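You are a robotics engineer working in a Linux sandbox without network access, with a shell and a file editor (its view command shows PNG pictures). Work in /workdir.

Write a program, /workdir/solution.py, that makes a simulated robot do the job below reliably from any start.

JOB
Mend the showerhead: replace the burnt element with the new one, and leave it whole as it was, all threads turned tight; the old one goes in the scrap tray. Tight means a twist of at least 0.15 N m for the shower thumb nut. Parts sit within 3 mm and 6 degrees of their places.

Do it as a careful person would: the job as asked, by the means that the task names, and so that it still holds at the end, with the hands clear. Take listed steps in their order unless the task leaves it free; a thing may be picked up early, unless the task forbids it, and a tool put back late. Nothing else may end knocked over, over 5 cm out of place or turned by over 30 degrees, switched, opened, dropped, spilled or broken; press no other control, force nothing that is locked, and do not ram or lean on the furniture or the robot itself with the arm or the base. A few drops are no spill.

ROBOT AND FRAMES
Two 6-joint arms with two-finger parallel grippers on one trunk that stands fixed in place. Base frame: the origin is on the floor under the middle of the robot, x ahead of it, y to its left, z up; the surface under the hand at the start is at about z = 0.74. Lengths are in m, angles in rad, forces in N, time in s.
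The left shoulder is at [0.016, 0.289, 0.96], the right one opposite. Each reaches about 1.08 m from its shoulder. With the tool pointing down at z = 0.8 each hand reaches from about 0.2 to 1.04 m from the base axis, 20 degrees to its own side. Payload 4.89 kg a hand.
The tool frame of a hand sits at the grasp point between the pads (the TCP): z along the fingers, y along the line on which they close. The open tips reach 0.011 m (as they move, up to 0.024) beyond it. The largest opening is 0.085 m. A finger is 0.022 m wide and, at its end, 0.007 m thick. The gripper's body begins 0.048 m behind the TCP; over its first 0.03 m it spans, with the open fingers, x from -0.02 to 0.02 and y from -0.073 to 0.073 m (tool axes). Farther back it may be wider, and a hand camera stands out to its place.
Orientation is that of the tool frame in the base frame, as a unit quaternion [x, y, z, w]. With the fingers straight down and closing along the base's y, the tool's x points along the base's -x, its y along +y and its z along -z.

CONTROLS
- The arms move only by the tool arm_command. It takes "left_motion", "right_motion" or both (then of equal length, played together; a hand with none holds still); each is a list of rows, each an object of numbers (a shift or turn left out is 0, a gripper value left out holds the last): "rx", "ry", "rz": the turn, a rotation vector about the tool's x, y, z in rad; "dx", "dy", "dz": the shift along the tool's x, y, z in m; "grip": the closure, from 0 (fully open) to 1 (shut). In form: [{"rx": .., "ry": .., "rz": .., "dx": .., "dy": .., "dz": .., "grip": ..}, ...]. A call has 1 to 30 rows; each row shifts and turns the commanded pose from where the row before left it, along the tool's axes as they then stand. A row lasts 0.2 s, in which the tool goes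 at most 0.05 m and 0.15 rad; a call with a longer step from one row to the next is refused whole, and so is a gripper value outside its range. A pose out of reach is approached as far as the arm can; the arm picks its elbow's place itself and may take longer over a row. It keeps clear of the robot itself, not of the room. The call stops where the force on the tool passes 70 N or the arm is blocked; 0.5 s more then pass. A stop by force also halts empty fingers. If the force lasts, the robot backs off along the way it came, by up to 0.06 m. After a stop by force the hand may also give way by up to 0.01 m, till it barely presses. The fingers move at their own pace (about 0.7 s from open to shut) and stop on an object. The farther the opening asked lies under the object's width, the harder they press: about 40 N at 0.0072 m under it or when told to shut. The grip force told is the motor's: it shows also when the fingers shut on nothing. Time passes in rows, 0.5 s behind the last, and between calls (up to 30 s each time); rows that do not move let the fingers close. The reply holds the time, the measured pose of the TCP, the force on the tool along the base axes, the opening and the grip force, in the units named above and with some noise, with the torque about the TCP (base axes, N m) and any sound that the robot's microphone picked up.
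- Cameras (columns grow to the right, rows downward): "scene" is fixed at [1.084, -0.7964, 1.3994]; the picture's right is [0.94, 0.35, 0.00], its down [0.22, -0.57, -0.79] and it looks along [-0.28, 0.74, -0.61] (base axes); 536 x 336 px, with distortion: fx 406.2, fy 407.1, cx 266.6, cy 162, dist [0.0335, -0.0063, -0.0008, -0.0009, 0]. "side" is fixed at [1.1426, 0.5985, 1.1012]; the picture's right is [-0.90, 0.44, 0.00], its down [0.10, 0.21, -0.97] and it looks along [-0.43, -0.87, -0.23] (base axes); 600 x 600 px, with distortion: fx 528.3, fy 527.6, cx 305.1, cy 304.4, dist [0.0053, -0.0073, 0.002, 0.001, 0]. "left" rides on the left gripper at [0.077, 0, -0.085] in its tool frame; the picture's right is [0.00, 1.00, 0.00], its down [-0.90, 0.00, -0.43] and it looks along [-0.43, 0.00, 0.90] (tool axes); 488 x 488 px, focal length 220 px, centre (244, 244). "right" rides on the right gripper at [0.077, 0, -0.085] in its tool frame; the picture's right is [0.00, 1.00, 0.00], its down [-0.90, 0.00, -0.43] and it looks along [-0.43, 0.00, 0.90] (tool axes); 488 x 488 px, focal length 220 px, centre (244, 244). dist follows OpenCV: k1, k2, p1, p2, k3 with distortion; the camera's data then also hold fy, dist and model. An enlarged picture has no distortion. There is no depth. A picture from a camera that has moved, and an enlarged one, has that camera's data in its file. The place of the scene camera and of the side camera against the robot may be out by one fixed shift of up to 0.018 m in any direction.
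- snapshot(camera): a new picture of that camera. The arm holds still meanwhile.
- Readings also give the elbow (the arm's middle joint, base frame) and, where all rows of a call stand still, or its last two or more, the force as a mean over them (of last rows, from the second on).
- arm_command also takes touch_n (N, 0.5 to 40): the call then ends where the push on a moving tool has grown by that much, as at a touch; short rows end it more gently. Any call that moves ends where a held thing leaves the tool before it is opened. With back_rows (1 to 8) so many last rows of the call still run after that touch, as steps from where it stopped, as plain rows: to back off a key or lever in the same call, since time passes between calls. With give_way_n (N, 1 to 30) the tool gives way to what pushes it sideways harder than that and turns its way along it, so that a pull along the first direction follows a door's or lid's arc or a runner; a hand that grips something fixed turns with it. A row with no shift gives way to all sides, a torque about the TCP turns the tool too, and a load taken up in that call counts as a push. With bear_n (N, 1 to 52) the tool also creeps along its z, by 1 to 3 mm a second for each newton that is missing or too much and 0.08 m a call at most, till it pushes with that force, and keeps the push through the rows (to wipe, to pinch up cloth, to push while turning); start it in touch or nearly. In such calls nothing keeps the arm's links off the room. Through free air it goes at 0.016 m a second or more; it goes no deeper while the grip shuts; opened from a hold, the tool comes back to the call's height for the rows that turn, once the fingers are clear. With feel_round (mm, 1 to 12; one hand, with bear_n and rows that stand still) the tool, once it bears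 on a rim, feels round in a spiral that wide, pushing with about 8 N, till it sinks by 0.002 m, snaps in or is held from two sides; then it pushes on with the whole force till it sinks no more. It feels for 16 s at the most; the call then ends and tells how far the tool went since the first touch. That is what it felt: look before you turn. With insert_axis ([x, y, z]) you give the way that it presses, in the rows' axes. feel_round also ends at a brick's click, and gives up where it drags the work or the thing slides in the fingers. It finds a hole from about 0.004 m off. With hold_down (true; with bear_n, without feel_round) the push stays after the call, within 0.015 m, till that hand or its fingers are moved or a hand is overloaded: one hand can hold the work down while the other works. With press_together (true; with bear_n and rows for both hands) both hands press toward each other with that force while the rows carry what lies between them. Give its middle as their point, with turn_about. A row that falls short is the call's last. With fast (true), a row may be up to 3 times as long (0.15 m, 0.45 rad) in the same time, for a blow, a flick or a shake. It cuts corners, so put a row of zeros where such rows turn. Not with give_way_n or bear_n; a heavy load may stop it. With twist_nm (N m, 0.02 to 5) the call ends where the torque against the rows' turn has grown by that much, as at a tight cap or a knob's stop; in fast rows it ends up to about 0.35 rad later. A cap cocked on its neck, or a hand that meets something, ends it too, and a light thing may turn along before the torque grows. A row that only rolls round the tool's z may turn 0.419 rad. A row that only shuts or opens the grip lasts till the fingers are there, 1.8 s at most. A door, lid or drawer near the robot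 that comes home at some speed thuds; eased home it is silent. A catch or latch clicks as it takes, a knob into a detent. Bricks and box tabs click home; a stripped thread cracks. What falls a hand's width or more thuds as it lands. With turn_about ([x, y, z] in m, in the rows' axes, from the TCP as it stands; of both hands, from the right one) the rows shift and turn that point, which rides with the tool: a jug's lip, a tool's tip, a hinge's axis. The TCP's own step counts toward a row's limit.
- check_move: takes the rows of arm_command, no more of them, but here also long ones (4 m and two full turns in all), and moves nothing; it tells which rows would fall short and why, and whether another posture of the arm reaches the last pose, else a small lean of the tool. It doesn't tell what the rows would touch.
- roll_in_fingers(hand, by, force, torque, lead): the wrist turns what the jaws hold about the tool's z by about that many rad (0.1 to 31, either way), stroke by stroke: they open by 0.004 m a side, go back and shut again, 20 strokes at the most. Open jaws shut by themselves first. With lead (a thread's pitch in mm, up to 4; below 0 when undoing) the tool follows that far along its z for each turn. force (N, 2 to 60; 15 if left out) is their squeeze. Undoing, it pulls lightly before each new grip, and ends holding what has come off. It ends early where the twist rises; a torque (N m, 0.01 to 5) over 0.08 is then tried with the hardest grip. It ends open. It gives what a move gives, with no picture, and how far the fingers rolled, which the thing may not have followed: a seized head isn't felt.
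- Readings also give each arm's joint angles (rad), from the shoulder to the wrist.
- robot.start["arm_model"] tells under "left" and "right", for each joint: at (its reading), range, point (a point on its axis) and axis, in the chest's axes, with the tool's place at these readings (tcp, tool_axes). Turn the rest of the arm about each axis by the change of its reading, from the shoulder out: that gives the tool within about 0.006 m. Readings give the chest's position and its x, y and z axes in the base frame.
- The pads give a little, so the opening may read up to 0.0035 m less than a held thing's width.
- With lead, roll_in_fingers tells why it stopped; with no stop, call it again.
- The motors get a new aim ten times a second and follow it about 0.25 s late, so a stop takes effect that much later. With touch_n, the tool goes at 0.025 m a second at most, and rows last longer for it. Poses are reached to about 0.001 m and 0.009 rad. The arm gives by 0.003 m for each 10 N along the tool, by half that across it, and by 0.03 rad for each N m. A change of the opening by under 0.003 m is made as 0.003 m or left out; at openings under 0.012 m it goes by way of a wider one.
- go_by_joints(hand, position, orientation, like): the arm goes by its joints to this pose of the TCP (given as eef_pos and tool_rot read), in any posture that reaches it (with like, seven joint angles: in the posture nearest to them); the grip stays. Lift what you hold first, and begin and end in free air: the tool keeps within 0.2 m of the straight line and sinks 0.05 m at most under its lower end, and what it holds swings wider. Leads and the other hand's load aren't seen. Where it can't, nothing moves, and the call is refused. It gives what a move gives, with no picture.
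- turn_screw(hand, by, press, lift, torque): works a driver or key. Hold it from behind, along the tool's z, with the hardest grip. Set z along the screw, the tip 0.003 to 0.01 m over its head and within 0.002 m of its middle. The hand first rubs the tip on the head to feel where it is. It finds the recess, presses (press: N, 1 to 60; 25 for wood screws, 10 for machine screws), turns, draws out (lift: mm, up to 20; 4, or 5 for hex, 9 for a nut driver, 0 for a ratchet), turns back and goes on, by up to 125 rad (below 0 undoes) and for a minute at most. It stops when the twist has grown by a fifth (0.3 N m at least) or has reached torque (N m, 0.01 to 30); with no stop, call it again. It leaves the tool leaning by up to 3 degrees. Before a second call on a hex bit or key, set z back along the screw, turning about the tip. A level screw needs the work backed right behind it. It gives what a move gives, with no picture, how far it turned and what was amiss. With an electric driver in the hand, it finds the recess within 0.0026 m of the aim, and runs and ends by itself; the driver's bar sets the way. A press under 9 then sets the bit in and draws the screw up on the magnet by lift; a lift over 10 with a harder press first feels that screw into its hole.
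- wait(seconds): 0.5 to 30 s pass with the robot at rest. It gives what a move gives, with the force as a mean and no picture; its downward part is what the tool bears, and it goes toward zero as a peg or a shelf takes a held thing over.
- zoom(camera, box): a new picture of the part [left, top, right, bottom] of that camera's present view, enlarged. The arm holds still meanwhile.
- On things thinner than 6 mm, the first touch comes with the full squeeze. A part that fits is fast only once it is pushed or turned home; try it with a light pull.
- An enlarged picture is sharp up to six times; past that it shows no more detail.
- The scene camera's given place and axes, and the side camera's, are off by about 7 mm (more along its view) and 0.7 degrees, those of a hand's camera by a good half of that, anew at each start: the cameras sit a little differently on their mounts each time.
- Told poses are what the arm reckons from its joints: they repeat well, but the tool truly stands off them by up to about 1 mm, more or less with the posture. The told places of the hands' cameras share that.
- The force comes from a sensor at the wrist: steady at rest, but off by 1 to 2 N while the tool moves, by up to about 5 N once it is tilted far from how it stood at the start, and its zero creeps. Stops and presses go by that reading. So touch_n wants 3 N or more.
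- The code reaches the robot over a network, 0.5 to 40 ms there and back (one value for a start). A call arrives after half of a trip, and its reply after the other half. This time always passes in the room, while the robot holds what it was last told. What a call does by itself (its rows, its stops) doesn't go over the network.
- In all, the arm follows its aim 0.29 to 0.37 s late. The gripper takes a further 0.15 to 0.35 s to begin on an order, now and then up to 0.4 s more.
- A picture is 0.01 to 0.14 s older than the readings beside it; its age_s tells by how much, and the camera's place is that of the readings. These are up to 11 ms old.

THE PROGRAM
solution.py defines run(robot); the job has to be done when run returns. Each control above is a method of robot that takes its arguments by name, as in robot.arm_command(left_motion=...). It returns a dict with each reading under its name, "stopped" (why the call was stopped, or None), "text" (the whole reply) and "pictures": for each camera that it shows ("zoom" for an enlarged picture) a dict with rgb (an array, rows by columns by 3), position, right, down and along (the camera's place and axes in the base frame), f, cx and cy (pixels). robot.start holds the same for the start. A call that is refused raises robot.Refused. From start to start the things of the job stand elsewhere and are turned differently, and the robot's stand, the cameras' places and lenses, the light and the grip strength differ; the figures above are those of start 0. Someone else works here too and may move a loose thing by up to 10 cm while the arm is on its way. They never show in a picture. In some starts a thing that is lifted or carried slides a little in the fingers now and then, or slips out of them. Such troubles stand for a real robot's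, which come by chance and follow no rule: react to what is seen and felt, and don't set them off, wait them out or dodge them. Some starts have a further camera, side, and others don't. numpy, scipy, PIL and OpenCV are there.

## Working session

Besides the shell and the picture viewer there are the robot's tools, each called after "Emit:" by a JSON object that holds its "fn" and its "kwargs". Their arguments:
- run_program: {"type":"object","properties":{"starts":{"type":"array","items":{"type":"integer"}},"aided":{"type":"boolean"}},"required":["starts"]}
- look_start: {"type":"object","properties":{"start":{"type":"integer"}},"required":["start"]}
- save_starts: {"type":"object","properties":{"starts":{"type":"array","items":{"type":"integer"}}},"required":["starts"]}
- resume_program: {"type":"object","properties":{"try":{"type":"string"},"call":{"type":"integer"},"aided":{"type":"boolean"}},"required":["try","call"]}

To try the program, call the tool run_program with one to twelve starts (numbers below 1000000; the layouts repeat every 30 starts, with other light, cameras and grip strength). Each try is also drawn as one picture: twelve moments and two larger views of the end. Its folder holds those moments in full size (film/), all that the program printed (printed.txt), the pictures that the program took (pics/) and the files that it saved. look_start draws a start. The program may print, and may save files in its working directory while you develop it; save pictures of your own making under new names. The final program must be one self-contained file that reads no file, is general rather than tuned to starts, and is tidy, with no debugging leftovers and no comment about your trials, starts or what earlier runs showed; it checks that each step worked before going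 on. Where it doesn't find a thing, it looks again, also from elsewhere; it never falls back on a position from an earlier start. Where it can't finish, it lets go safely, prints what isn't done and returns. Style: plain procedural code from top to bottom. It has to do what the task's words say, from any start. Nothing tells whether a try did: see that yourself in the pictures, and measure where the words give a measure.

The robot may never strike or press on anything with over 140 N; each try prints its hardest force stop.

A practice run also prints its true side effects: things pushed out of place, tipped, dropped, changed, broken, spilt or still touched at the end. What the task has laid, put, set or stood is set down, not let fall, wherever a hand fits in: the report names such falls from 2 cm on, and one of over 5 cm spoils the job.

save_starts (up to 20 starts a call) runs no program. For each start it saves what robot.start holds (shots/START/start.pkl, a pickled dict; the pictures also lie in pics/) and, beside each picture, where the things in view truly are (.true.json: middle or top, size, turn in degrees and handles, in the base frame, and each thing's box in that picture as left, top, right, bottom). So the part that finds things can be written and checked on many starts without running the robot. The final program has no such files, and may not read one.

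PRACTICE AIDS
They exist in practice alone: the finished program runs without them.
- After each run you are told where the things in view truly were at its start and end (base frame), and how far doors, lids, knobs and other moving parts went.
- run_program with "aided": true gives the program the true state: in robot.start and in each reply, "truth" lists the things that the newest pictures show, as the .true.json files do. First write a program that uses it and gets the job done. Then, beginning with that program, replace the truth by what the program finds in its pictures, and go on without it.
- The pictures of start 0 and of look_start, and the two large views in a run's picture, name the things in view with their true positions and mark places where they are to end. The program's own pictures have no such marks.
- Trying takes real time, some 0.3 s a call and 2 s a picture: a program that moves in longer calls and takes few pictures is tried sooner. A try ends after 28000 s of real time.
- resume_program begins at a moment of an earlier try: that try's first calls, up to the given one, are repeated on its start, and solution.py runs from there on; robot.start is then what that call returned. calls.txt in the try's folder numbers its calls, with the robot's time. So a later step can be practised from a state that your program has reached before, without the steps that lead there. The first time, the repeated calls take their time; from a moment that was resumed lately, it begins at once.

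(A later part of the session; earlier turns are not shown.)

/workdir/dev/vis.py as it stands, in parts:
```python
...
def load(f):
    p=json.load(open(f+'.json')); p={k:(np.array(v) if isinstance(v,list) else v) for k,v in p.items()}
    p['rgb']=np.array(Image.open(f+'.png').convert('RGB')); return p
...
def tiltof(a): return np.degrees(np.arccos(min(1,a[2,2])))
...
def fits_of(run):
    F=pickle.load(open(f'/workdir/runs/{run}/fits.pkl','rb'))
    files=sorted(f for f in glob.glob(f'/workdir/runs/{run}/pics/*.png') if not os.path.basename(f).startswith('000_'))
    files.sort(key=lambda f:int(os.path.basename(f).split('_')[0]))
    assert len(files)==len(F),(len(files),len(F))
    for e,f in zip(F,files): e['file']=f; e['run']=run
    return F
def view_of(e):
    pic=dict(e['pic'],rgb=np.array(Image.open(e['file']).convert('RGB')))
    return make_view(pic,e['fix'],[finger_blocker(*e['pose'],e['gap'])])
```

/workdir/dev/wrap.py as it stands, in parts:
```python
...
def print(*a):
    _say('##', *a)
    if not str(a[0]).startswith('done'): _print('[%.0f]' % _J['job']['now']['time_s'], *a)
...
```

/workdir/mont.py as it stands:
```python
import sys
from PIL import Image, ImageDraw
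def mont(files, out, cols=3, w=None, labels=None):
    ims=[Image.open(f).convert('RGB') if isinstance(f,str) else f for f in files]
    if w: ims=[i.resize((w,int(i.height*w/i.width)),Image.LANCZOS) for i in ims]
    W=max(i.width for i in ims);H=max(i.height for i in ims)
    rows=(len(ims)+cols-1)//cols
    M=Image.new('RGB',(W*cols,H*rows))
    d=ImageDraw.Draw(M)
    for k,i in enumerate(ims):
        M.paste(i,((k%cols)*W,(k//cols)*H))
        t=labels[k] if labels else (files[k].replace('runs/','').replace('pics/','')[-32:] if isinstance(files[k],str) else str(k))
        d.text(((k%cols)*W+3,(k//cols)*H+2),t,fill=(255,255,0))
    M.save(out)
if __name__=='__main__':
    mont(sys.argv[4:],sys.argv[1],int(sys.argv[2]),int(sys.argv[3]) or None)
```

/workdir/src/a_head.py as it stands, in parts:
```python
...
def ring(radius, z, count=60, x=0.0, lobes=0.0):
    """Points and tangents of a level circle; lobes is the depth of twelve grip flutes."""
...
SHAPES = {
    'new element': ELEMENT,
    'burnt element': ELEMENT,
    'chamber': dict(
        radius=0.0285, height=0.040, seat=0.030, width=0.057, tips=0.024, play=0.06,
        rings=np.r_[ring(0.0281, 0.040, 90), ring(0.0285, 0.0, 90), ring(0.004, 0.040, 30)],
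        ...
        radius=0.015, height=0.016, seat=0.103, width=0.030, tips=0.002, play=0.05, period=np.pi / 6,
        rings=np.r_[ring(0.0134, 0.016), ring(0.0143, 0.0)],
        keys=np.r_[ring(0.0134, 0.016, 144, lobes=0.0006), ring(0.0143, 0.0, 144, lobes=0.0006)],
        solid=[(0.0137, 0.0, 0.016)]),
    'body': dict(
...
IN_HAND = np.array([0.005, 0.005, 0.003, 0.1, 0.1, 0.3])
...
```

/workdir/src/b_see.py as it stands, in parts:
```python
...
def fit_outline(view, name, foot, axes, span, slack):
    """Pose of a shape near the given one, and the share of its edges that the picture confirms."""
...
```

View /workdir/m.png

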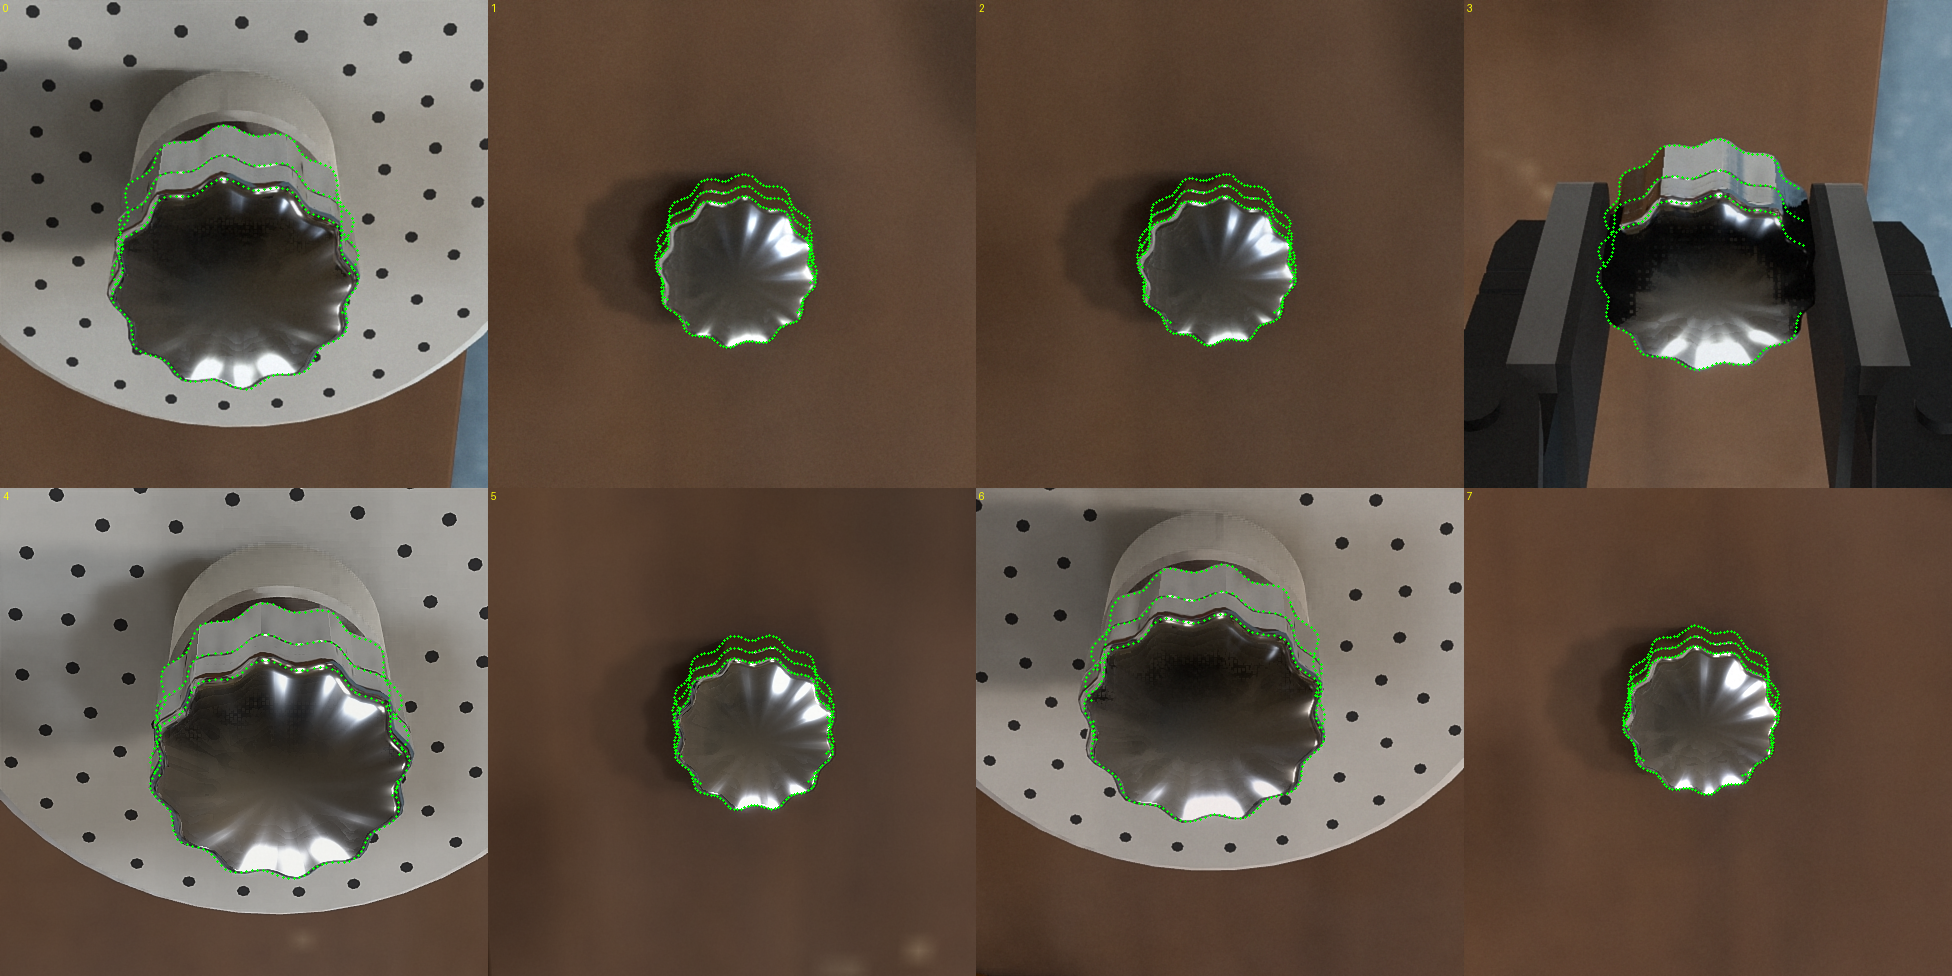

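```bash
cd /workdir && python3 - <<'EOF'
import re
s=open('src/a_head.py').read()
s=s.replace("""        rings=np.r_[ring(0.0134, 0.016), ring(0.0143, 0.0)],
        keys=np.r_[ring(0.0134, 0.016, 144, lobes=0.0006), ring(0.0143, 0.0, 144, lobes=0.0006)],
        solid=[(0.0137, 0.0, 0.016)]),""","""        rings=np.r_[ring(0.0138, 0.0147), ring(0.0142, 0.0013)],
        keys=np.r_[ring(0.0138, 0.0147, 144, lobes=0.0006), ring(0.0142, 0.0013, 144, lobes=0.0006)],
        solid=[(0.0137, 0.001, 0.0146)]),""")
open('src/a_head.py','w').write(s)
EOF
cat > dev/t10.py <<'EOF'
from vis import *
np.set_printoptions(precision=1,suppress=True)
N={'body': 'showerhead body', 'new element': 'new element', 'burnt element': 'burnt element', 'chamber': 'heating chamber','spreader': 'water spreader', 'rose': 'spray rose', 'washer': 'red sealing washer', 'nut': 'shower thumb nut'}
name=sys.argv[1]
for run in sorted(os.path.basename(r) for r in glob.glob('runs/014*')):
    base=None
    for e in fits_of(run):
        for f in e['fits']:
            if f['name']!=name: continue
            if f['slack'][3]<0.05: base=None; continue
            tcp,tool=e['pose']
            if base is None: base=(f['guess'][0]-tcp,f['guess'][1])
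            t=e['truth'].get(N[name]); v=view_of(e); out=''
            for slack in (IN_HAND,IN_HAND*[1,1,.1,1,1,1],IN_HAND*[1,1,.1,.1,.1,1]):
                r=fit_outline(v,name,tcp+base[0],base[1],0.008,slack)
                out+=' | q %.2f d %s tilt %.1f'%(r[2],(r[0]-tcp-base[0])*1e3,tiltof(r[1]))
            print(run[4:],e['n'],'true',(np.array(t['centre'])-tcp-base[0]-[0,0,SHAPES[name]['height']/2])*1e3,t.get('tilt'),out)
EOF
python3 dev/t10.py nut; python3 dev/t10.py washer
```

```text
start1 304 true [-0.2  0.4 -0. ] 0  | q 0.71 d [1.4 0.2 0.5] tilt 1.8 | q 0.71 d [ 1.3 -0.   0.1] tilt 1.7 | q 0.67 d [ 1.4 -0.3  0. ] tilt 0.4
start1 308 true [0.  0.1 0.3] 0  | q 0.65 d [ 1.4 -0.  -0.1] tilt 1.5 | q 0.65 d [ 1.4  0.  -0. ] tilt 1.3 | q 0.63 d [1.5 0.2 0.1] tilt 0.2
start11 329 true [-0.5 -0.4  1.5] 0  | q 0.66 d [-0.2 -0.1 -0.2] tilt 2.2 | q 0.61 d [-0.1  0.  -0. ] tilt 2.8 | q 0.60 d [-0.4  0.2  0. ] tilt 0.3
start11 333 true [-0.3  0.2  1.4] 0  | q 0.62 d [0.1 0.6 0.6] tilt 3.5 | q 0.59 d [0.1 0.2 0.1] tilt 3.2 | q 0.62 d [-0.3  0.   0.1] tilt 0.5
start11 350 true [ 0.  -0.   1.9] 0  | q 0.60 d [ 0.1 -0.2  0.3] tilt 2.0 | q 0.63 d [ 0.  -0.4  0. ] tilt 1.6 | q 0.61 d [ 0.1 -0.3  0.1] tilt 0.5
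start11 354 true [-0.2 -0.3  1.6] 0  | q 0.66 d [-0.2  0.2  0.7] tilt 3.1 | q 0.65 d [-0.1 -0.2  0.1] tilt 2.9 | q 0.61 d [-0.2 -0.4  0.2] tilt 0.3
start11 381 true [0.  1.2 0.6] 180  | q 0.80 d [-0.3  0.5  2.1] tilt 0.4 | q 0.75 d [-0.7 -1.   0.4] tilt 1.7 | q 0.71 d [-0.2 -0.6  0.4] tilt 0.4
start11 385 true [-0.1  1.   1.1] 180  | q 0.81 d [-0.4  1.1  2.2] tilt 0.2 | q 0.62 d [ 0.  -0.3  0.3] tilt 1.1 | q 0.56 d [-0.4  0.   0.2] tilt 0.4
start11 402 true [-0.3  1.4  1.7] 178  | q 0.83 d [-0.1  0.8  3.3] tilt 2.2 | q 0.53 d [ 0.4 -1.3  0.3] tilt 3.2 | q 0.53 d [-0.2 -0.6  0.2] tilt 1.0
start11 406 true [-0.2  1.8  2.2] 178  | q 0.85 d [-0.2  1.3  3.3] tilt 2.0 | q 0.55 d [-1.1 -0.8  0.2] tilt 3.2 | q 0.56 d [-0.4 -0.2  0.2] tilt 0.9
start12 318 true [0.4 0.3 0.1] 0  | q 0.62 d [ 1.2 -0.7 -0.3] tilt 2.6 | q 0.62 d [ 1.1 -0.5 -0. ] tilt 2.5 | q 0.61 d [ 0.8 -0.5 -0. ] tilt 0.1
start12 322 true [-0.2 -0.3 -0.2] 0  | q 0.64 d [ 0.4 -0.8 -0.6] tilt 1.6 | q 0.65 d [ 0.4 -0.4 -0.1] tilt 1.5 | q 0.68 d [ 0.5 -0.3  0. ] tilt 0.1
start12 324 true [ 0.2  0.1 -0.2] 0  | q 0.63 d [ 0.6 -0.2 -0. ] tilt 3.0 | q 0.62 d [ 0.8 -0.1  0.1] tilt 2.8 | q 0.64 d [ 0.4 -0.4 -0. ] tilt 0.5
start2 327 true [ 0.4 -0.6  0.9] 0  | q 0.64 d [1.2 0.  0.2] tilt 1.8 | q 0.65 d [ 1.3 -0.5 -0.1] tilt 2.8 | q 0.60 d [ 1.3 -0.3 -0.1] tilt 0.5
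start2 331 true [ 0.1 -0.2  1.2] 0  | q 0.60 d [ 0.9 -0.2  0. ] tilt 2.7 | q 0.63 d [ 0.9 -0.5 -0.1] tilt 2.5 | q 0.61 d [ 1.1 -0.4 -0. ] tilt 0.3
start3 305 true [-0.4  0.5  0.6] 0  | q 0.66 d [ 1.5 -1.  -0.6] tilt 3.2 | q 0.67 d [ 1.4 -0.6 -0.1] tilt 3.1 | q 0.63 d [ 1.1 -0.2  0.1] tilt 0.3
start3 309 true [0.  0.1 0.6] 0  | q 0.67 d [1.3 0.9 1.1] tilt 3.5 | q 0.65 d [ 1.2 -0.   0.1] tilt 3.3 | q 0.63 d [ 1.2 -0.2  0.1] tilt 0.6
start3 311 true [0.  0.1 0.5] 0  | q 0.65 d [1.3 0.3 0.6] tilt 1.7 | q 0.67 d [ 1.3 -0.   0.2] tilt 1.3 | q 0.68 d [ 1.2 -0.2  0.1] tilt 0.3
start3 328 true [0.1 0.1 0.5] 0  | q 0.59 d [ 1.3 -0.8  0.1] tilt 2.3 | q 0.60 d [ 1.2 -0.6  0. ] tilt 1.8 | q 0.60 d [ 1.4 -0.7  0.1] tilt 0.1
start3 332 true [ 0.1 -0.3 -0. ] 0  | q 0.68 d [1.1 0.1 0.3] tilt 1.4 | q 0.64 d [ 1.1 -0.1  0.1] tilt 1.4 | q 0.67 d [ 1.  -0.2  0. ] tilt 0.5
start4 347 true [0.1 0.1 0.7] 0  | q 0.67 d [-1.4 -0.5 -0.5] tilt 3.3 | q 0.69 d [-1.5 -0.1 -0.1] tilt 3.1 | q 0.67 d [-1.2 -0.1 -0.1] tilt 0.4
start4 351 true [0.1 0.5 0.4] 0  | q 0.65 d [-1.1  0.5  0. ] tilt 2.0 | q 0.64 d [-1.1  0.4  0. ] tilt 2.0 | q 0.66 d [-1.1  0.2 -0.1] tilt 0.1
start4 353 true [0.1 0.4 0.3] 0  | q 0.70 d [-1.2 -0.3 -0.4] tilt 2.2 | q 0.67 d [-1.3  0.1 -0.1] tilt 1.6 | q 0.67 d [-1.1  0.1 -0. ] tilt 0.2
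start5 306 true [-0.3 -0.5 -1. ] 0  | q 0.66 d [0.8 0.4 0.5] tilt 2.1 | q 0.63 d [ 0.9 -0.2  0. ] tilt 2.5 | q 0.64 d [ 0.6 -0.   0.1] tilt 0.3
start5 310 true [-0.3 -0.9 -0.3] 0  | q 0.68 d [0.7 0.8 0.8] tilt 3.0 | q 0.66 d [0.6 0.2 0.1] tilt 2.7 | q 0.62 d [ 0.8 -0.   0.1] tilt 0.5
start5 316 true [-0.4 -0.7 -0.4] 0  | q 0.67 d [0.4 0.3 0.5] tilt 1.7 | q 0.65 d [ 0.3 -0.2  0.1] tilt 1.4 | q 0.63 d [ 0.3 -0.2 -0. ] tilt 0.3
start5 320 true [-0.8 -1.  -0.4] 0  | q 0.59 d [ 0.9 -0.1  0.1] tilt 2.0 | q 0.60 d [ 0.9 -0.3 -0. ] tilt 2.2 | q 0.60 d [ 0.7 -0.1  0.1] tilt 0.2
start5 326 true [ 0.  -0.8 -0.8] 0  | q 0.64 d [ 1.  -0.4  0.2] tilt 2.4 | q 0.65 d [ 1.  -0.4  0.2] tilt 2.5 | q 0.62 d [ 0.7 -0.3  0.2] tilt 0.4
start5 330 true [-0.5 -1.1 -0.8] 0  | q 0.58 d [ 0.9 -0.4 -0.1] tilt 2.6 | q 0.59 d [ 0.9 -0.4 -0. ] tilt 2.6 | q 0.60 d [ 0.6 -0.3  0. ] tilt 0.3
start5 347 true [-0.7 -1.6 -0.4] 0  | q 0.67 d [ 0.6 -0.5  0.2] tilt 1.1 | q 0.67 d [ 0.6 -0.7 -0. ] tilt 1.1 | q 0.63 d [ 0.7 -0.6  0. ] tilt 0.0
start5 351 true [-0.7 -1.3 -0.7] 0  | q 0.57 d [ 0.6 -0.5 -0. ] tilt 1.3 | q 0.61 d [ 0.8 -0.3  0. ] tilt 1.6 | q 0.58 d [ 0.6 -0.4 -0. ] tilt 0.5
start5 353 true [-0.4 -0.9 -0.4] 0  | q 0.61 d [1.1 0.6 1.1] tilt 5.1 | q 0.60 d [ 0.5 -0.7 -0. ] tilt 1.0 | q 0.60 d [ 0.6 -0.6  0.1] tilt 0.3
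start7 323 true [0.3 0.9 0.9] 0  | q 0.60 d [0.  0.2 0.2] tilt 0.7 | q 0.73 d [ 0.1 -0.3 -0. ] tilt 3.1 | q 0.61 d [0.1 0.1 0.1] tilt 0.2
start7 327 true [0.4 1.8 0.7] 0  | q 0.65 d [0.3 0.7 0.5] tilt 2.3 | q 0.65 d [0.3 0.4 0.1] tilt 2.2 | q 0.61 d [0.2 0.2 0.1] tilt 0.1
start7 333 true [-0.   1.9  0.9] 0  | q 0.67 d [-0.1  0.4  0.2] tilt 2.1 | q 0.67 d [-0.4  0.4  0.1] tilt 2.7 | q 0.59 d [-0.1  0.1 -0.1] tilt 0.2
start7 337 true [-0.2  1.4  1.1] 0  | q 0.68 d [ 0.2 -0.5 -0.6] tilt 3.1 | q 0.66 d [0.2 0.5 0.1] tilt 2.3 | q 0.64 d [0.2 0.2 0.1] tilt 0.5
start7 354 true [-0.1  2.1  0.9] 0  | q 0.62 d [ 0.1  0.7 -0.1] tilt 2.3 | q 0.64 d [0.1 0.8 0. ] tilt 1.9 | q 0.60 d [0.  0.6 0. ] tilt 0.5
start7 358 true [0.5 2.4 0.7] 0  | q 0.64 d [0.2 0.9 0.4] tilt 2.5 | q 0.67 d [0.1 0.6 0.1] tilt 2.9 | q 0.62 d [0.2 0.4 0.1] tilt 0.4
start9 309 true [-0.2 -0.5 -0.5] 0  | q 0.64 d [0.2 0.9 0.5] tilt 3.4 | q 0.66 d [0.2 0.5 0.1] tilt 2.1 | q 0.62 d [-0.   0.4  0.1] tilt 0.5
start9 313 true [-0.7 -0.7  0.1] 0  | q 0.67 d [-0.   1.1  0.8] tilt 3.6 | q 0.62 d [-0.1  0.4  0.1] tilt 2.3 | q 0.54 d [-0.1  0.1 -0. ] tilt 0.4
start9 315 true [-0.3 -1.1  0.3] 0  | q 0.65 d [-0.1  0.5  0.7] tilt 2.3 | q 0.63 d [-0.1  0.1  0.2] tilt 2.2 | q 0.61 d [ 0.2 -0.1  0.1] tilt 0.5
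start9 317 true [-0.2 -1.3  0.3] 0  | q 0.63 d [-0.2  0.6  0.8] tilt 2.4 | q 0.62 d [-0.1  0.2  0.2] tilt 3.3 | q 0.59 d [-0.4 -0.2  0.1] tilt 0.6
start1 282 true [-0.3  0.9  1.6] 7  | q 0.84 d [ 1.2 -1.   0.1] tilt 5.4 | q 0.88 d [ 1.2 -1.   0. ] tilt 5.5 | q 0.77 d [ 1.5 -1.2 -0. ] tilt 0.2
start1 286 true [-0.4  1.3  1.7] 7  | q 0.85 d [ 0.9 -1.1 -0. ] tilt 6.8 | q 0.91 d [ 0.9 -1.1  0. ] tilt 7.0 | q 0.75 d [ 1.4 -1.3 -0. ] tilt 0.2
start11 307 true [-0.4 -0.2  0.6] 1  | q 0.90 d [-0.4 -0.3  0.2] tilt 2.8 | q 0.94 d [-0.4 -0.5  0. ] tilt 2.7 | q 0.75 d [-0.4 -0.5 -0. ] tilt 0.1
start11 311 true [-0.2 -0.1  1.1] 1  | q 0.84 d [-0.2 -0.7  0.1] tilt 2.6 | q 0.90 d [-0.2 -0.8  0. ] tilt 2.6 | q 0.71 d [-0.2 -0.8 -0. ] tilt 0.1
start12 296 true [0.2 1.8 1.4] 6  | q 0.81 d [ 0.7 -1.  -0. ] tilt 2.7 | q 0.82 d [ 0.7 -1.  -0. ] tilt 2.1 | q 0.75 d [ 0.9 -1.1 -0. ] tilt 0.1
start12 300 true [0.2 1.4 1.5] 6  | q 0.75 d [ 0.7 -1.1 -0.2] tilt 2.5 | q 0.80 d [ 0.7 -1.  -0. ] tilt 2.7 | q 0.74 d [ 0.9 -1.1 -0. ] tilt 0.2
start2 281 true [0.6 1.2 2.4] 10  | q 0.86 d [ 0.6 -0.7  0.5] tilt 7.3 | q 0.85 d [ 0.6 -1.1  0. ] tilt 8.7 | q 0.76 d [ 1.2 -1.2  0. ] tilt 0.3
start2 285 true [0.5 1.1 2.5] 10  | q 0.83 d [ 0.6 -0.6  0.2] tilt 7.5 | q 0.84 d [ 0.6 -0.8  0. ] tilt 7.9 | q 0.75 d [ 1.2 -1.   0. ] tilt 0.4
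start2 287 true [0.5 1.1 2.5] 10  | q 0.84 d [ 0.6 -0.4  0.6] tilt 7.5 | q 0.84 d [ 0.6 -0.8  0. ] tilt 7.6 | q 0.73 d [ 1.2 -1.   0. ] tilt 0.4
start2 304 true [-0.   0.2  2.2] 2  | q 0.89 d [ 1.  -1.3  0.1] tilt 2.2 | q 0.91 d [ 1.  -1.4  0. ] tilt 2.1 | q 0.86 d [ 0.9 -1.5  0. ] tilt 0.2
start2 308 true [-0.2  0.2  2.4] 2  | q 0.86 d [ 0.8 -1.3  0.3] tilt 2.3 | q 0.94 d [ 0.8 -1.5  0. ] tilt 2.3 | q 0.87 d [ 0.7 -1.5  0. ] tilt 0.2
start3 283 true [ 0.  -0.5  1. ] 4  | q 0.68 d [ 1.2 -2.7 -0.8] tilt 2.2 | q 0.68 d [ 1.2 -2.1 -0. ] tilt 1.3 | q 0.74 d [ 1.1 -2.  -0. ] tilt 0.2
start3 287 true [ 0.1 -0.7  1.5] 4  | q 0.66 d [ 1.3 -2.2 -0.3] tilt 1.1 | q 0.70 d [ 1.3 -2.1 -0. ] tilt 0.4 | q 0.73 d [ 1.4 -2.1 -0. ] tilt 0.2
start4 325 true [-0.4  0.4  0.9] 2  | q 0.90 d [-0.9 -0.9  0.4] tilt 2.8 | q 0.91 d [-0.9 -1.1  0. ] tilt 2.8 | q 0.84 d [-0.9 -1.2 -0. ] tilt 0.2
start4 329 true [-0.3 -0.1  1.2] 2  | q 0.84 d [-1.1 -0.9 -0.1] tilt 2.5 | q 0.90 d [-1.1 -0.8  0. ] tilt 2.5 | q 0.85 d [-1.1 -0.9 -0. ] tilt 0.2
start5 284 true [-0.1 -0.8  1.5] 4  | q 0.88 d [ 0.5 -2.   0.5] tilt 3.6 | q 0.93 d [ 0.6 -2.5  0. ] tilt 3.4 | q 0.85 d [ 0.7 -2.5  0. ] tilt 0.3
start5 288 true [ 0.1 -1.2  1.2] 4  | q 0.74 d [ 0.8 -1.9  0.3] tilt 3.2 | q 0.87 d [ 0.8 -2.1  0. ] tilt 3.7 | q 0.81 d [ 0.9 -2.1 -0. ] tilt 0.2
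start7 301 true [-0.4  2.3  2.3] 4  | q 0.83 d [-0.1 -0.1  1.1] tilt 4.1 | q 0.85 d [-0.1 -0.9  0. ] tilt 3.3 | q 0.79 d [ 0.1 -1.  -0. ] tilt 0.2
start7 305 true [-0.1  1.9  2.8] 4  | q 0.79 d [-0.4 -1.2 -0. ] tilt 2.4 | q 0.82 d [-0.4 -1.2  0. ] tilt 3.3 | q 0.72 d [-0.2 -1.3 -0. ] tilt 0.2
start9 285 true [-0.6 -1.3  0.8] 4  | q 0.84 d [ 0.1 -1.9 -0.2] tilt 1.9 | q 0.87 d [ 0.1 -1.8 -0. ] tilt 2.4 | q 0.82 d [-0.  -1.9 -0. ] tilt 0.2
start9 289 true [-0.6 -1.   0.6] 4  | q 0.74 d [-0. -2. -1.] tilt 1.6 | q 0.79 d [ 0.  -1.3 -0. ] tilt 1.6 | q 0.78 d [-0.1 -1.3 -0. ] tilt 0.2
start9 291 true [-0.6 -1.   0.6] 4  | q 0.72 d [-0. -2. -1.] tilt 2.6 | q 0.80 d [ 0.  -1.3  0. ] tilt 4.1 | q 0.77 d [-0.1 -1.3 -0. ] tilt 0.3
```

```bash
cd /workdir && for s in 1 3 4 5 7 12; do echo == $s; grep -E '   fix|fit new element|fit body' runs/014_start$s/log.txt | grep -A5 -E 'fix|new element' | grep -v -- '--' | cut -c1-150 | awk '/fix/{print;next} /new element/{p=1} p' | head -7; done; python3 - <<'EOF'
import pickle,numpy as np
np.set_printoptions(precision=4,suppress=True)
from scipy.spatial.transform import Rotation
for s in (1,4,7):
    F=pickle.load(open(f'/workdir/runs/014_start{s}/fits.pkl','rb'))
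    for e in F[:7]+F[30:33]:
        tcp,tool=e['pose']; print(s,e['n'],(e['pic']['position']-tcp)@tool, np.array(e['pic']['along'])@tool, round(np.degrees(np.arctan2(-tool[1,0],-tool[0,0]))))
EOF
```

```text
== 1
  32.1    fix [ 0.6 -1.5 -3.3 -0.1 -6.7 -3.9] [ 881.5 -190.4  781.8] rms 0.13 level 0.7478
 259.4 c180   fit new element q 0.58 [ 649.4 -348.6  747.8] moved [ 5.1 -0.5  0. ] yaw -20.2 tilt 0.0 err [ 1.4 -0.6 -0.2] yaw -20 tilt 0 t 0.4
 280.2 c190   fit new element q 0.89 [ 886.  -269.1  868.7] moved [ 1.2 -1.2  1.3] yaw 119.5 tilt 0.7 err [ 1.  -0.1  0.7] yaw 120 tilt 0 t 0.3
 280.2 c191   fit body q 0.79 [ 885.4 -192.9  747.8] moved [ 0.2  0.6 -0. ] yaw -62.1 tilt 0.0  t 0.1
 282.7 c194   fit new element q 0.91 [ 885.3 -193.8  867.4] moved [-0.2 -0.3 -0.1] yaw 117.9 tilt 0.2 err [1.3 0.2 1.4] yaw 118 tilt 0 t 0.4
 295.0 c201   fit body q 0.74 [ 885.5 -193.5  747.8] moved [ 0.1 -0.6 -0. ] yaw 28.1 tilt 0.0  t 0.2
 295.0 c202   fit new element q 0.76 [ 886.2 -194.   777.8] moved [ 0.7 -0.4  0. ] yaw -61.3 tilt 0.0 err [ 1.2 -1.  -0.2] yaw 118 tilt 0 t 0.3
== 3
  33.3    fix [ 0.8  0.6 -0.9  1.5  3.1 -4.2] [ 867.4 -198.   781.6] rms 0.32 level 0.7476
 265.9 c180   fit new element q 0.61 [ 755.7 -134.1  747.6] moved [-0.5  1.9  0. ] yaw -29.0 tilt 0.0 err [ 1.7 -0.1 -0.4] yaw -29 tilt 0 t 0.4
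 286.8 c190   fit new element q 0.90 [ 870.2 -275.1  868.8] moved [ 1.1 -0.7  0.6] yaw 119.4 tilt 0.1 err [ 1.2 -1.1  0.8] yaw 119 tilt 0 t 0.4
 286.8 c191   fit body q 0.74 [ 869.7 -199.5  747.6] moved [ 0.6  0.1 -0. ] yaw -81.9 tilt 0.0  t 0.2
 289.7 c194   fit new element q 0.85 [ 869.7 -198.9  867.3] moved [ 0.1  0.2 -0.1] yaw 97.9 tilt 0.2 err [ 1.7 -0.9  0.3] yaw 98 tilt 0 t 0.3
 302.8 c201   fit body q 0.71 [ 869.8 -199.4  747.6] moved [ 0.1  0.  -0. ] yaw 34.0 tilt 0.0  t 0.2
 302.8 c202   fit new element q 0.74 [ 869.9 -199.3  777.6] moved [0.  0.1 0. ] yaw -82.6 tilt 0.0 err [ 0.9 -1.3 -0.4] yaw 98 tilt 0 t 0.3
== 4
  34.2    fix [-2.2  0.5 -5.8  8.3  1.8 -0. ] [ 751.4 -149.   781.6] rms 0.25 level 0.7476
 275.3 c180   fit new element q 0.61 [ 735.9 -310.3  747.6] moved [ 2.  -1.9  0. ] yaw -58.9 tilt 0.0 err [-1.1  0.7 -0.4] yaw -59 tilt 0 t 0.4
 297.0 c190   fit new element q 0.89 [ 748.2 -223.9  868.3] moved [-1.2  0.1  0.5] yaw 79.6 tilt 0.2 err [-1.8 -0.9  0.3] yaw 79 tilt 0 t 0.4
 297.0 c191   fit body q 0.77 [ 749.4 -149.   747.6] moved [-0.1 -0.1 -0. ] yaw -53.4 tilt 0.0  t 0.2
 300.4 c194   fit new element q 0.84 [ 749.  -147.6  868. ] moved [-0.5  0.7  0.4] yaw 126.5 tilt 0.5 err [-1.  -0.6 -0. ] yaw 126 tilt 0 t 0.3
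 301.7 c196   fit new element q 0.83 [ 749.4 -149.1  867.6] moved [ 0.2  0.1 -0.4] yaw 126.4 tilt 0.3 err [-0.6 -0.1 -0.4] yaw 126 tilt 0 t 0.3
 315.7 c203   fit body q 0.74 [ 749.7 -149.   747.6] moved [ 0.3  0.  -0. ] yaw -53.3 tilt 0.0  t 0.2
== 5
  34.8    fix [-1.2  0.4  6.6  3.4 -4.9 -7.6] [ 786.6 -258.5  782.8] rms 0.14 level 0.7488
 273.2 c181   fit new element q 0.48 [ 714.3 -386.   748.8] moved [ 5.5 -1.5  0. ] yaw -59.3 tilt 0.0 err [1.3 1.  0.8] yaw -58 tilt 0 t 0.4
 294.1 c191   fit new element q 0.89 [ 788.6 -331.2  869. ] moved [0.6 1.2 0.1] yaw 91.0 tilt 0.7 err [0.6 0.8 1. ] yaw 91 tilt 0 t 0.3
 294.1 c192   fit body q 0.86 [ 787.8 -257.6  748.8] moved [ 0.2 -0.1 -0. ] yaw -61.8 tilt 0.0  t 0.2
 297.1 c195   fit new element q 0.89 [ 788.1 -256.9  869.2] moved [0.3 0.3 0.3] yaw 119.0 tilt 0.8 err [1.1 1.1 1.2] yaw 118 tilt 0 t 0.3
 310.0 c202   fit body q 0.77 [ 787.7 -257.5  748.8] moved [-0.1  0.1  0. ] yaw 28.0 tilt 0.0  t 0.2
 310.0 c203   fit new element q 0.73 [ 788.3 -257.3  778.8] moved [0.6 0.3 0. ] yaw -60.7 tilt 0.0 err [1.3 0.7 0.8] yaw 119 tilt 0 t 0.3
== 7
  34.4    fix [ 4.2  2.6  1.8 10.9  3.4  9.2] [ 814.2 -179.7  781. ] rms 0.15 level 0.7470
 272.3 c179   fit new element q 0.55 [ 863.8 -403.9  747. ] moved [ 1.6 -0.3  0. ] yaw 24.9 tilt 0.0 err [-0.2 -1.9 -1. ] yaw -154 tilt 0 t 0.4
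 286.0 c189   fit new element q 0.93 [ 814.6 -257.4  867.5] moved [-0.1 -1.3  0.7] yaw 90.5 tilt 0.7 err [-0.4 -2.4 -0.5] yaw -89 tilt 0 t 0.3
 286.0 c190   fit body q 0.75 [ 814.6 -180.9  747. ] moved [-0.1  0.1 -0. ] yaw -73.4 tilt 0.0  t 0.2
 288.6 c193   fit new element q 0.92 [ 813.9 -180.4  866.8] moved [-0.2  0.3  0.2] yaw 106.4 tilt 0.5 err [-0.1 -1.4 -0.2] yaw -73 tilt 0 t 0.4
 301.3 c200   fit body q 0.77 [ 814.7 -181.1  747. ] moved [ 0.1 -0.2 -0. ] yaw 67.6 tilt 0.0  t 0.2
 301.3 c201   fit new element q 0.72 [ 814.7 -181.   777. ] moved [0.  0.1 0. ] yaw -72.6 tilt 0.0 err [ 0.7 -2.  -1. ] yaw -73 tilt 0 t 0.3
== 12
  52.7    fix [-1.5  1.1 -7.7  3.5 -2.8  3.4] [ 884.6 -151.4  781.9] rms 0.17 level 0.7479
 288.2 c191   fit new element q 0.59 [ 831.7 -350.3  747.9] moved [1.7 0.9 0. ] yaw -56.9 tilt 0.0 err [ 1.7 -0.3 -0.1] yaw -57 tilt 0 t 0.4
 309.0 c201   fit new element q 0.83 [ 886.3 -229.   868.5] moved [ 0.6 -1.9  0.5] yaw 90.1 tilt 0.4 err [ 0.3 -1.   0.5] yaw 90 tilt 0 t 0.3
 309.0 c202   fit body q 0.82 [ 886.2 -152.5  747.9] moved [ 0.2 -0.2 -0. ] yaw -53.5 tilt 0.0  t 0.2
 312.2 c205   fit new element q 0.83 [ 886.4 -153.   867.5] moved [ 0.  -0.6 -0.4] yaw 126.8 tilt 0.1 err [ 1.4 -1.   0.5] yaw 127 tilt 0 t 0.4
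 313.5 c207   fit new element q 0.86 [ 885.8 -152.7  868.2] moved [ 0.2 -0.  -0.2] yaw 126.5 tilt 0.3 err [ 0.8 -1.7  0.2] yaw 126 tilt 0 t 0.4
 327.1 c214   fit body q 0.70 [ 886.  -152.3  747.9] moved [-0.2  0.2 -0. ] yaw -41.4 tilt 0.0  t 0.2
1 4 [ 0.0756 -0.0003 -0.0843] [-0.4313 -0.0004  0.9023] 0
1 7 [ 0.0762  0.0014 -0.0847] [-0.4311 -0.0003  0.9023] -90
1 16 [ 0.0773  0.0008 -0.0843] [-0.4299  0.001   0.9029] -137
1 19 [ 0.0765 -0.0009 -0.0844] [-0.4312 -0.0011  0.9022] 46
1 22 [ 0.0766  0.0008 -0.0845] [-0.4309  0.0008  0.9024] -90
1 25 [ 0.0766  0.001  -0.0846] [-0.4312  0.0007  0.9023] -90
1 28 [ 0.0756 -0.0003 -0.0845] [-0.4304 -0.0011  0.9026] 0
1 168 [ 0.0765  0.0011 -0.0843] [-0.4308 -0.0001  0.9024] -90
1 177 [ 0.0757 -0.0002 -0.0845] [-0.4312 -0.0012  0.9023] 0
1 180 [ 0.0763  0.0011 -0.0844] [-0.4311  0.0007  0.9023] -90
4 4 [ 0.0782 -0.0001 -0.0848] [-0.4303  0.0012  0.9027] 0
4 7 [ 0.0763 -0.001  -0.0844] [-0.4293 -0.0004  0.9031] -90
4 16 [ 0.0758 -0.0007 -0.0847] [-0.4298 -0.0003  0.903 ] -137
4 19 [ 0.0779  0.0006 -0.0848] [-0.4309  0.0019  0.9024] 46
4 22 [ 0.0764 -0.0011 -0.0846] [-0.4299  0.001   0.9029] -90
4 25 [ 0.0769 -0.0012 -0.0844] [-0.4297 -0.0005  0.903 ] -90
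4 28 [ 0.0779 -0.0003 -0.0845] [-0.431  -0.0001  0.9024] 0
4 168 [ 0.0764 -0.0012 -0.0843] [-0.4297  0.0002  0.9029] -90
4 177 [ 0.0781 -0.0004 -0.0846] [-0.4309  0.0021  0.9024] 0
4 180 [ 0.0765 -0.0011 -0.0844] [-0.4292 -0.0001  0.9032] -90
7 4 [ 0.0768 -0.0011 -0.0846] [-0.4313 -0.0019  0.9022] 0
7 7 [ 0.0759  0.     -0.0847] [-0.4324  0.0019  0.9016] -90
7 15 [ 0.0763  0.0008 -0.0844] [-0.4308  0.0014  0.9025] -138
7 18 [ 0.0777 -0.0007 -0.0848] [-0.4297 -0.001   0.903 ] 46
7 21 [ 0.0761  0.0001 -0.0842] [-0.4316 -0.0001  0.902 ] -90
7 24 [ 0.0759  0.0003 -0.0845] [-0.4317 -0.0013  0.902 ] -90
7 27 [ 0.0767 -0.001  -0.0845] [-0.4311  0.0001  0.9023] 0
7 167 [ 0.0758  0.0002 -0.0848] [-0.4329  0.0009  0.9014] -90
7 176 [ 0.0768 -0.0009 -0.0846] [-0.431  -0.0007  0.9024] 0
7 179 [ 0.0758 -0.0003 -0.0849] [-0.4319  0.0028  0.902 ] -90
```

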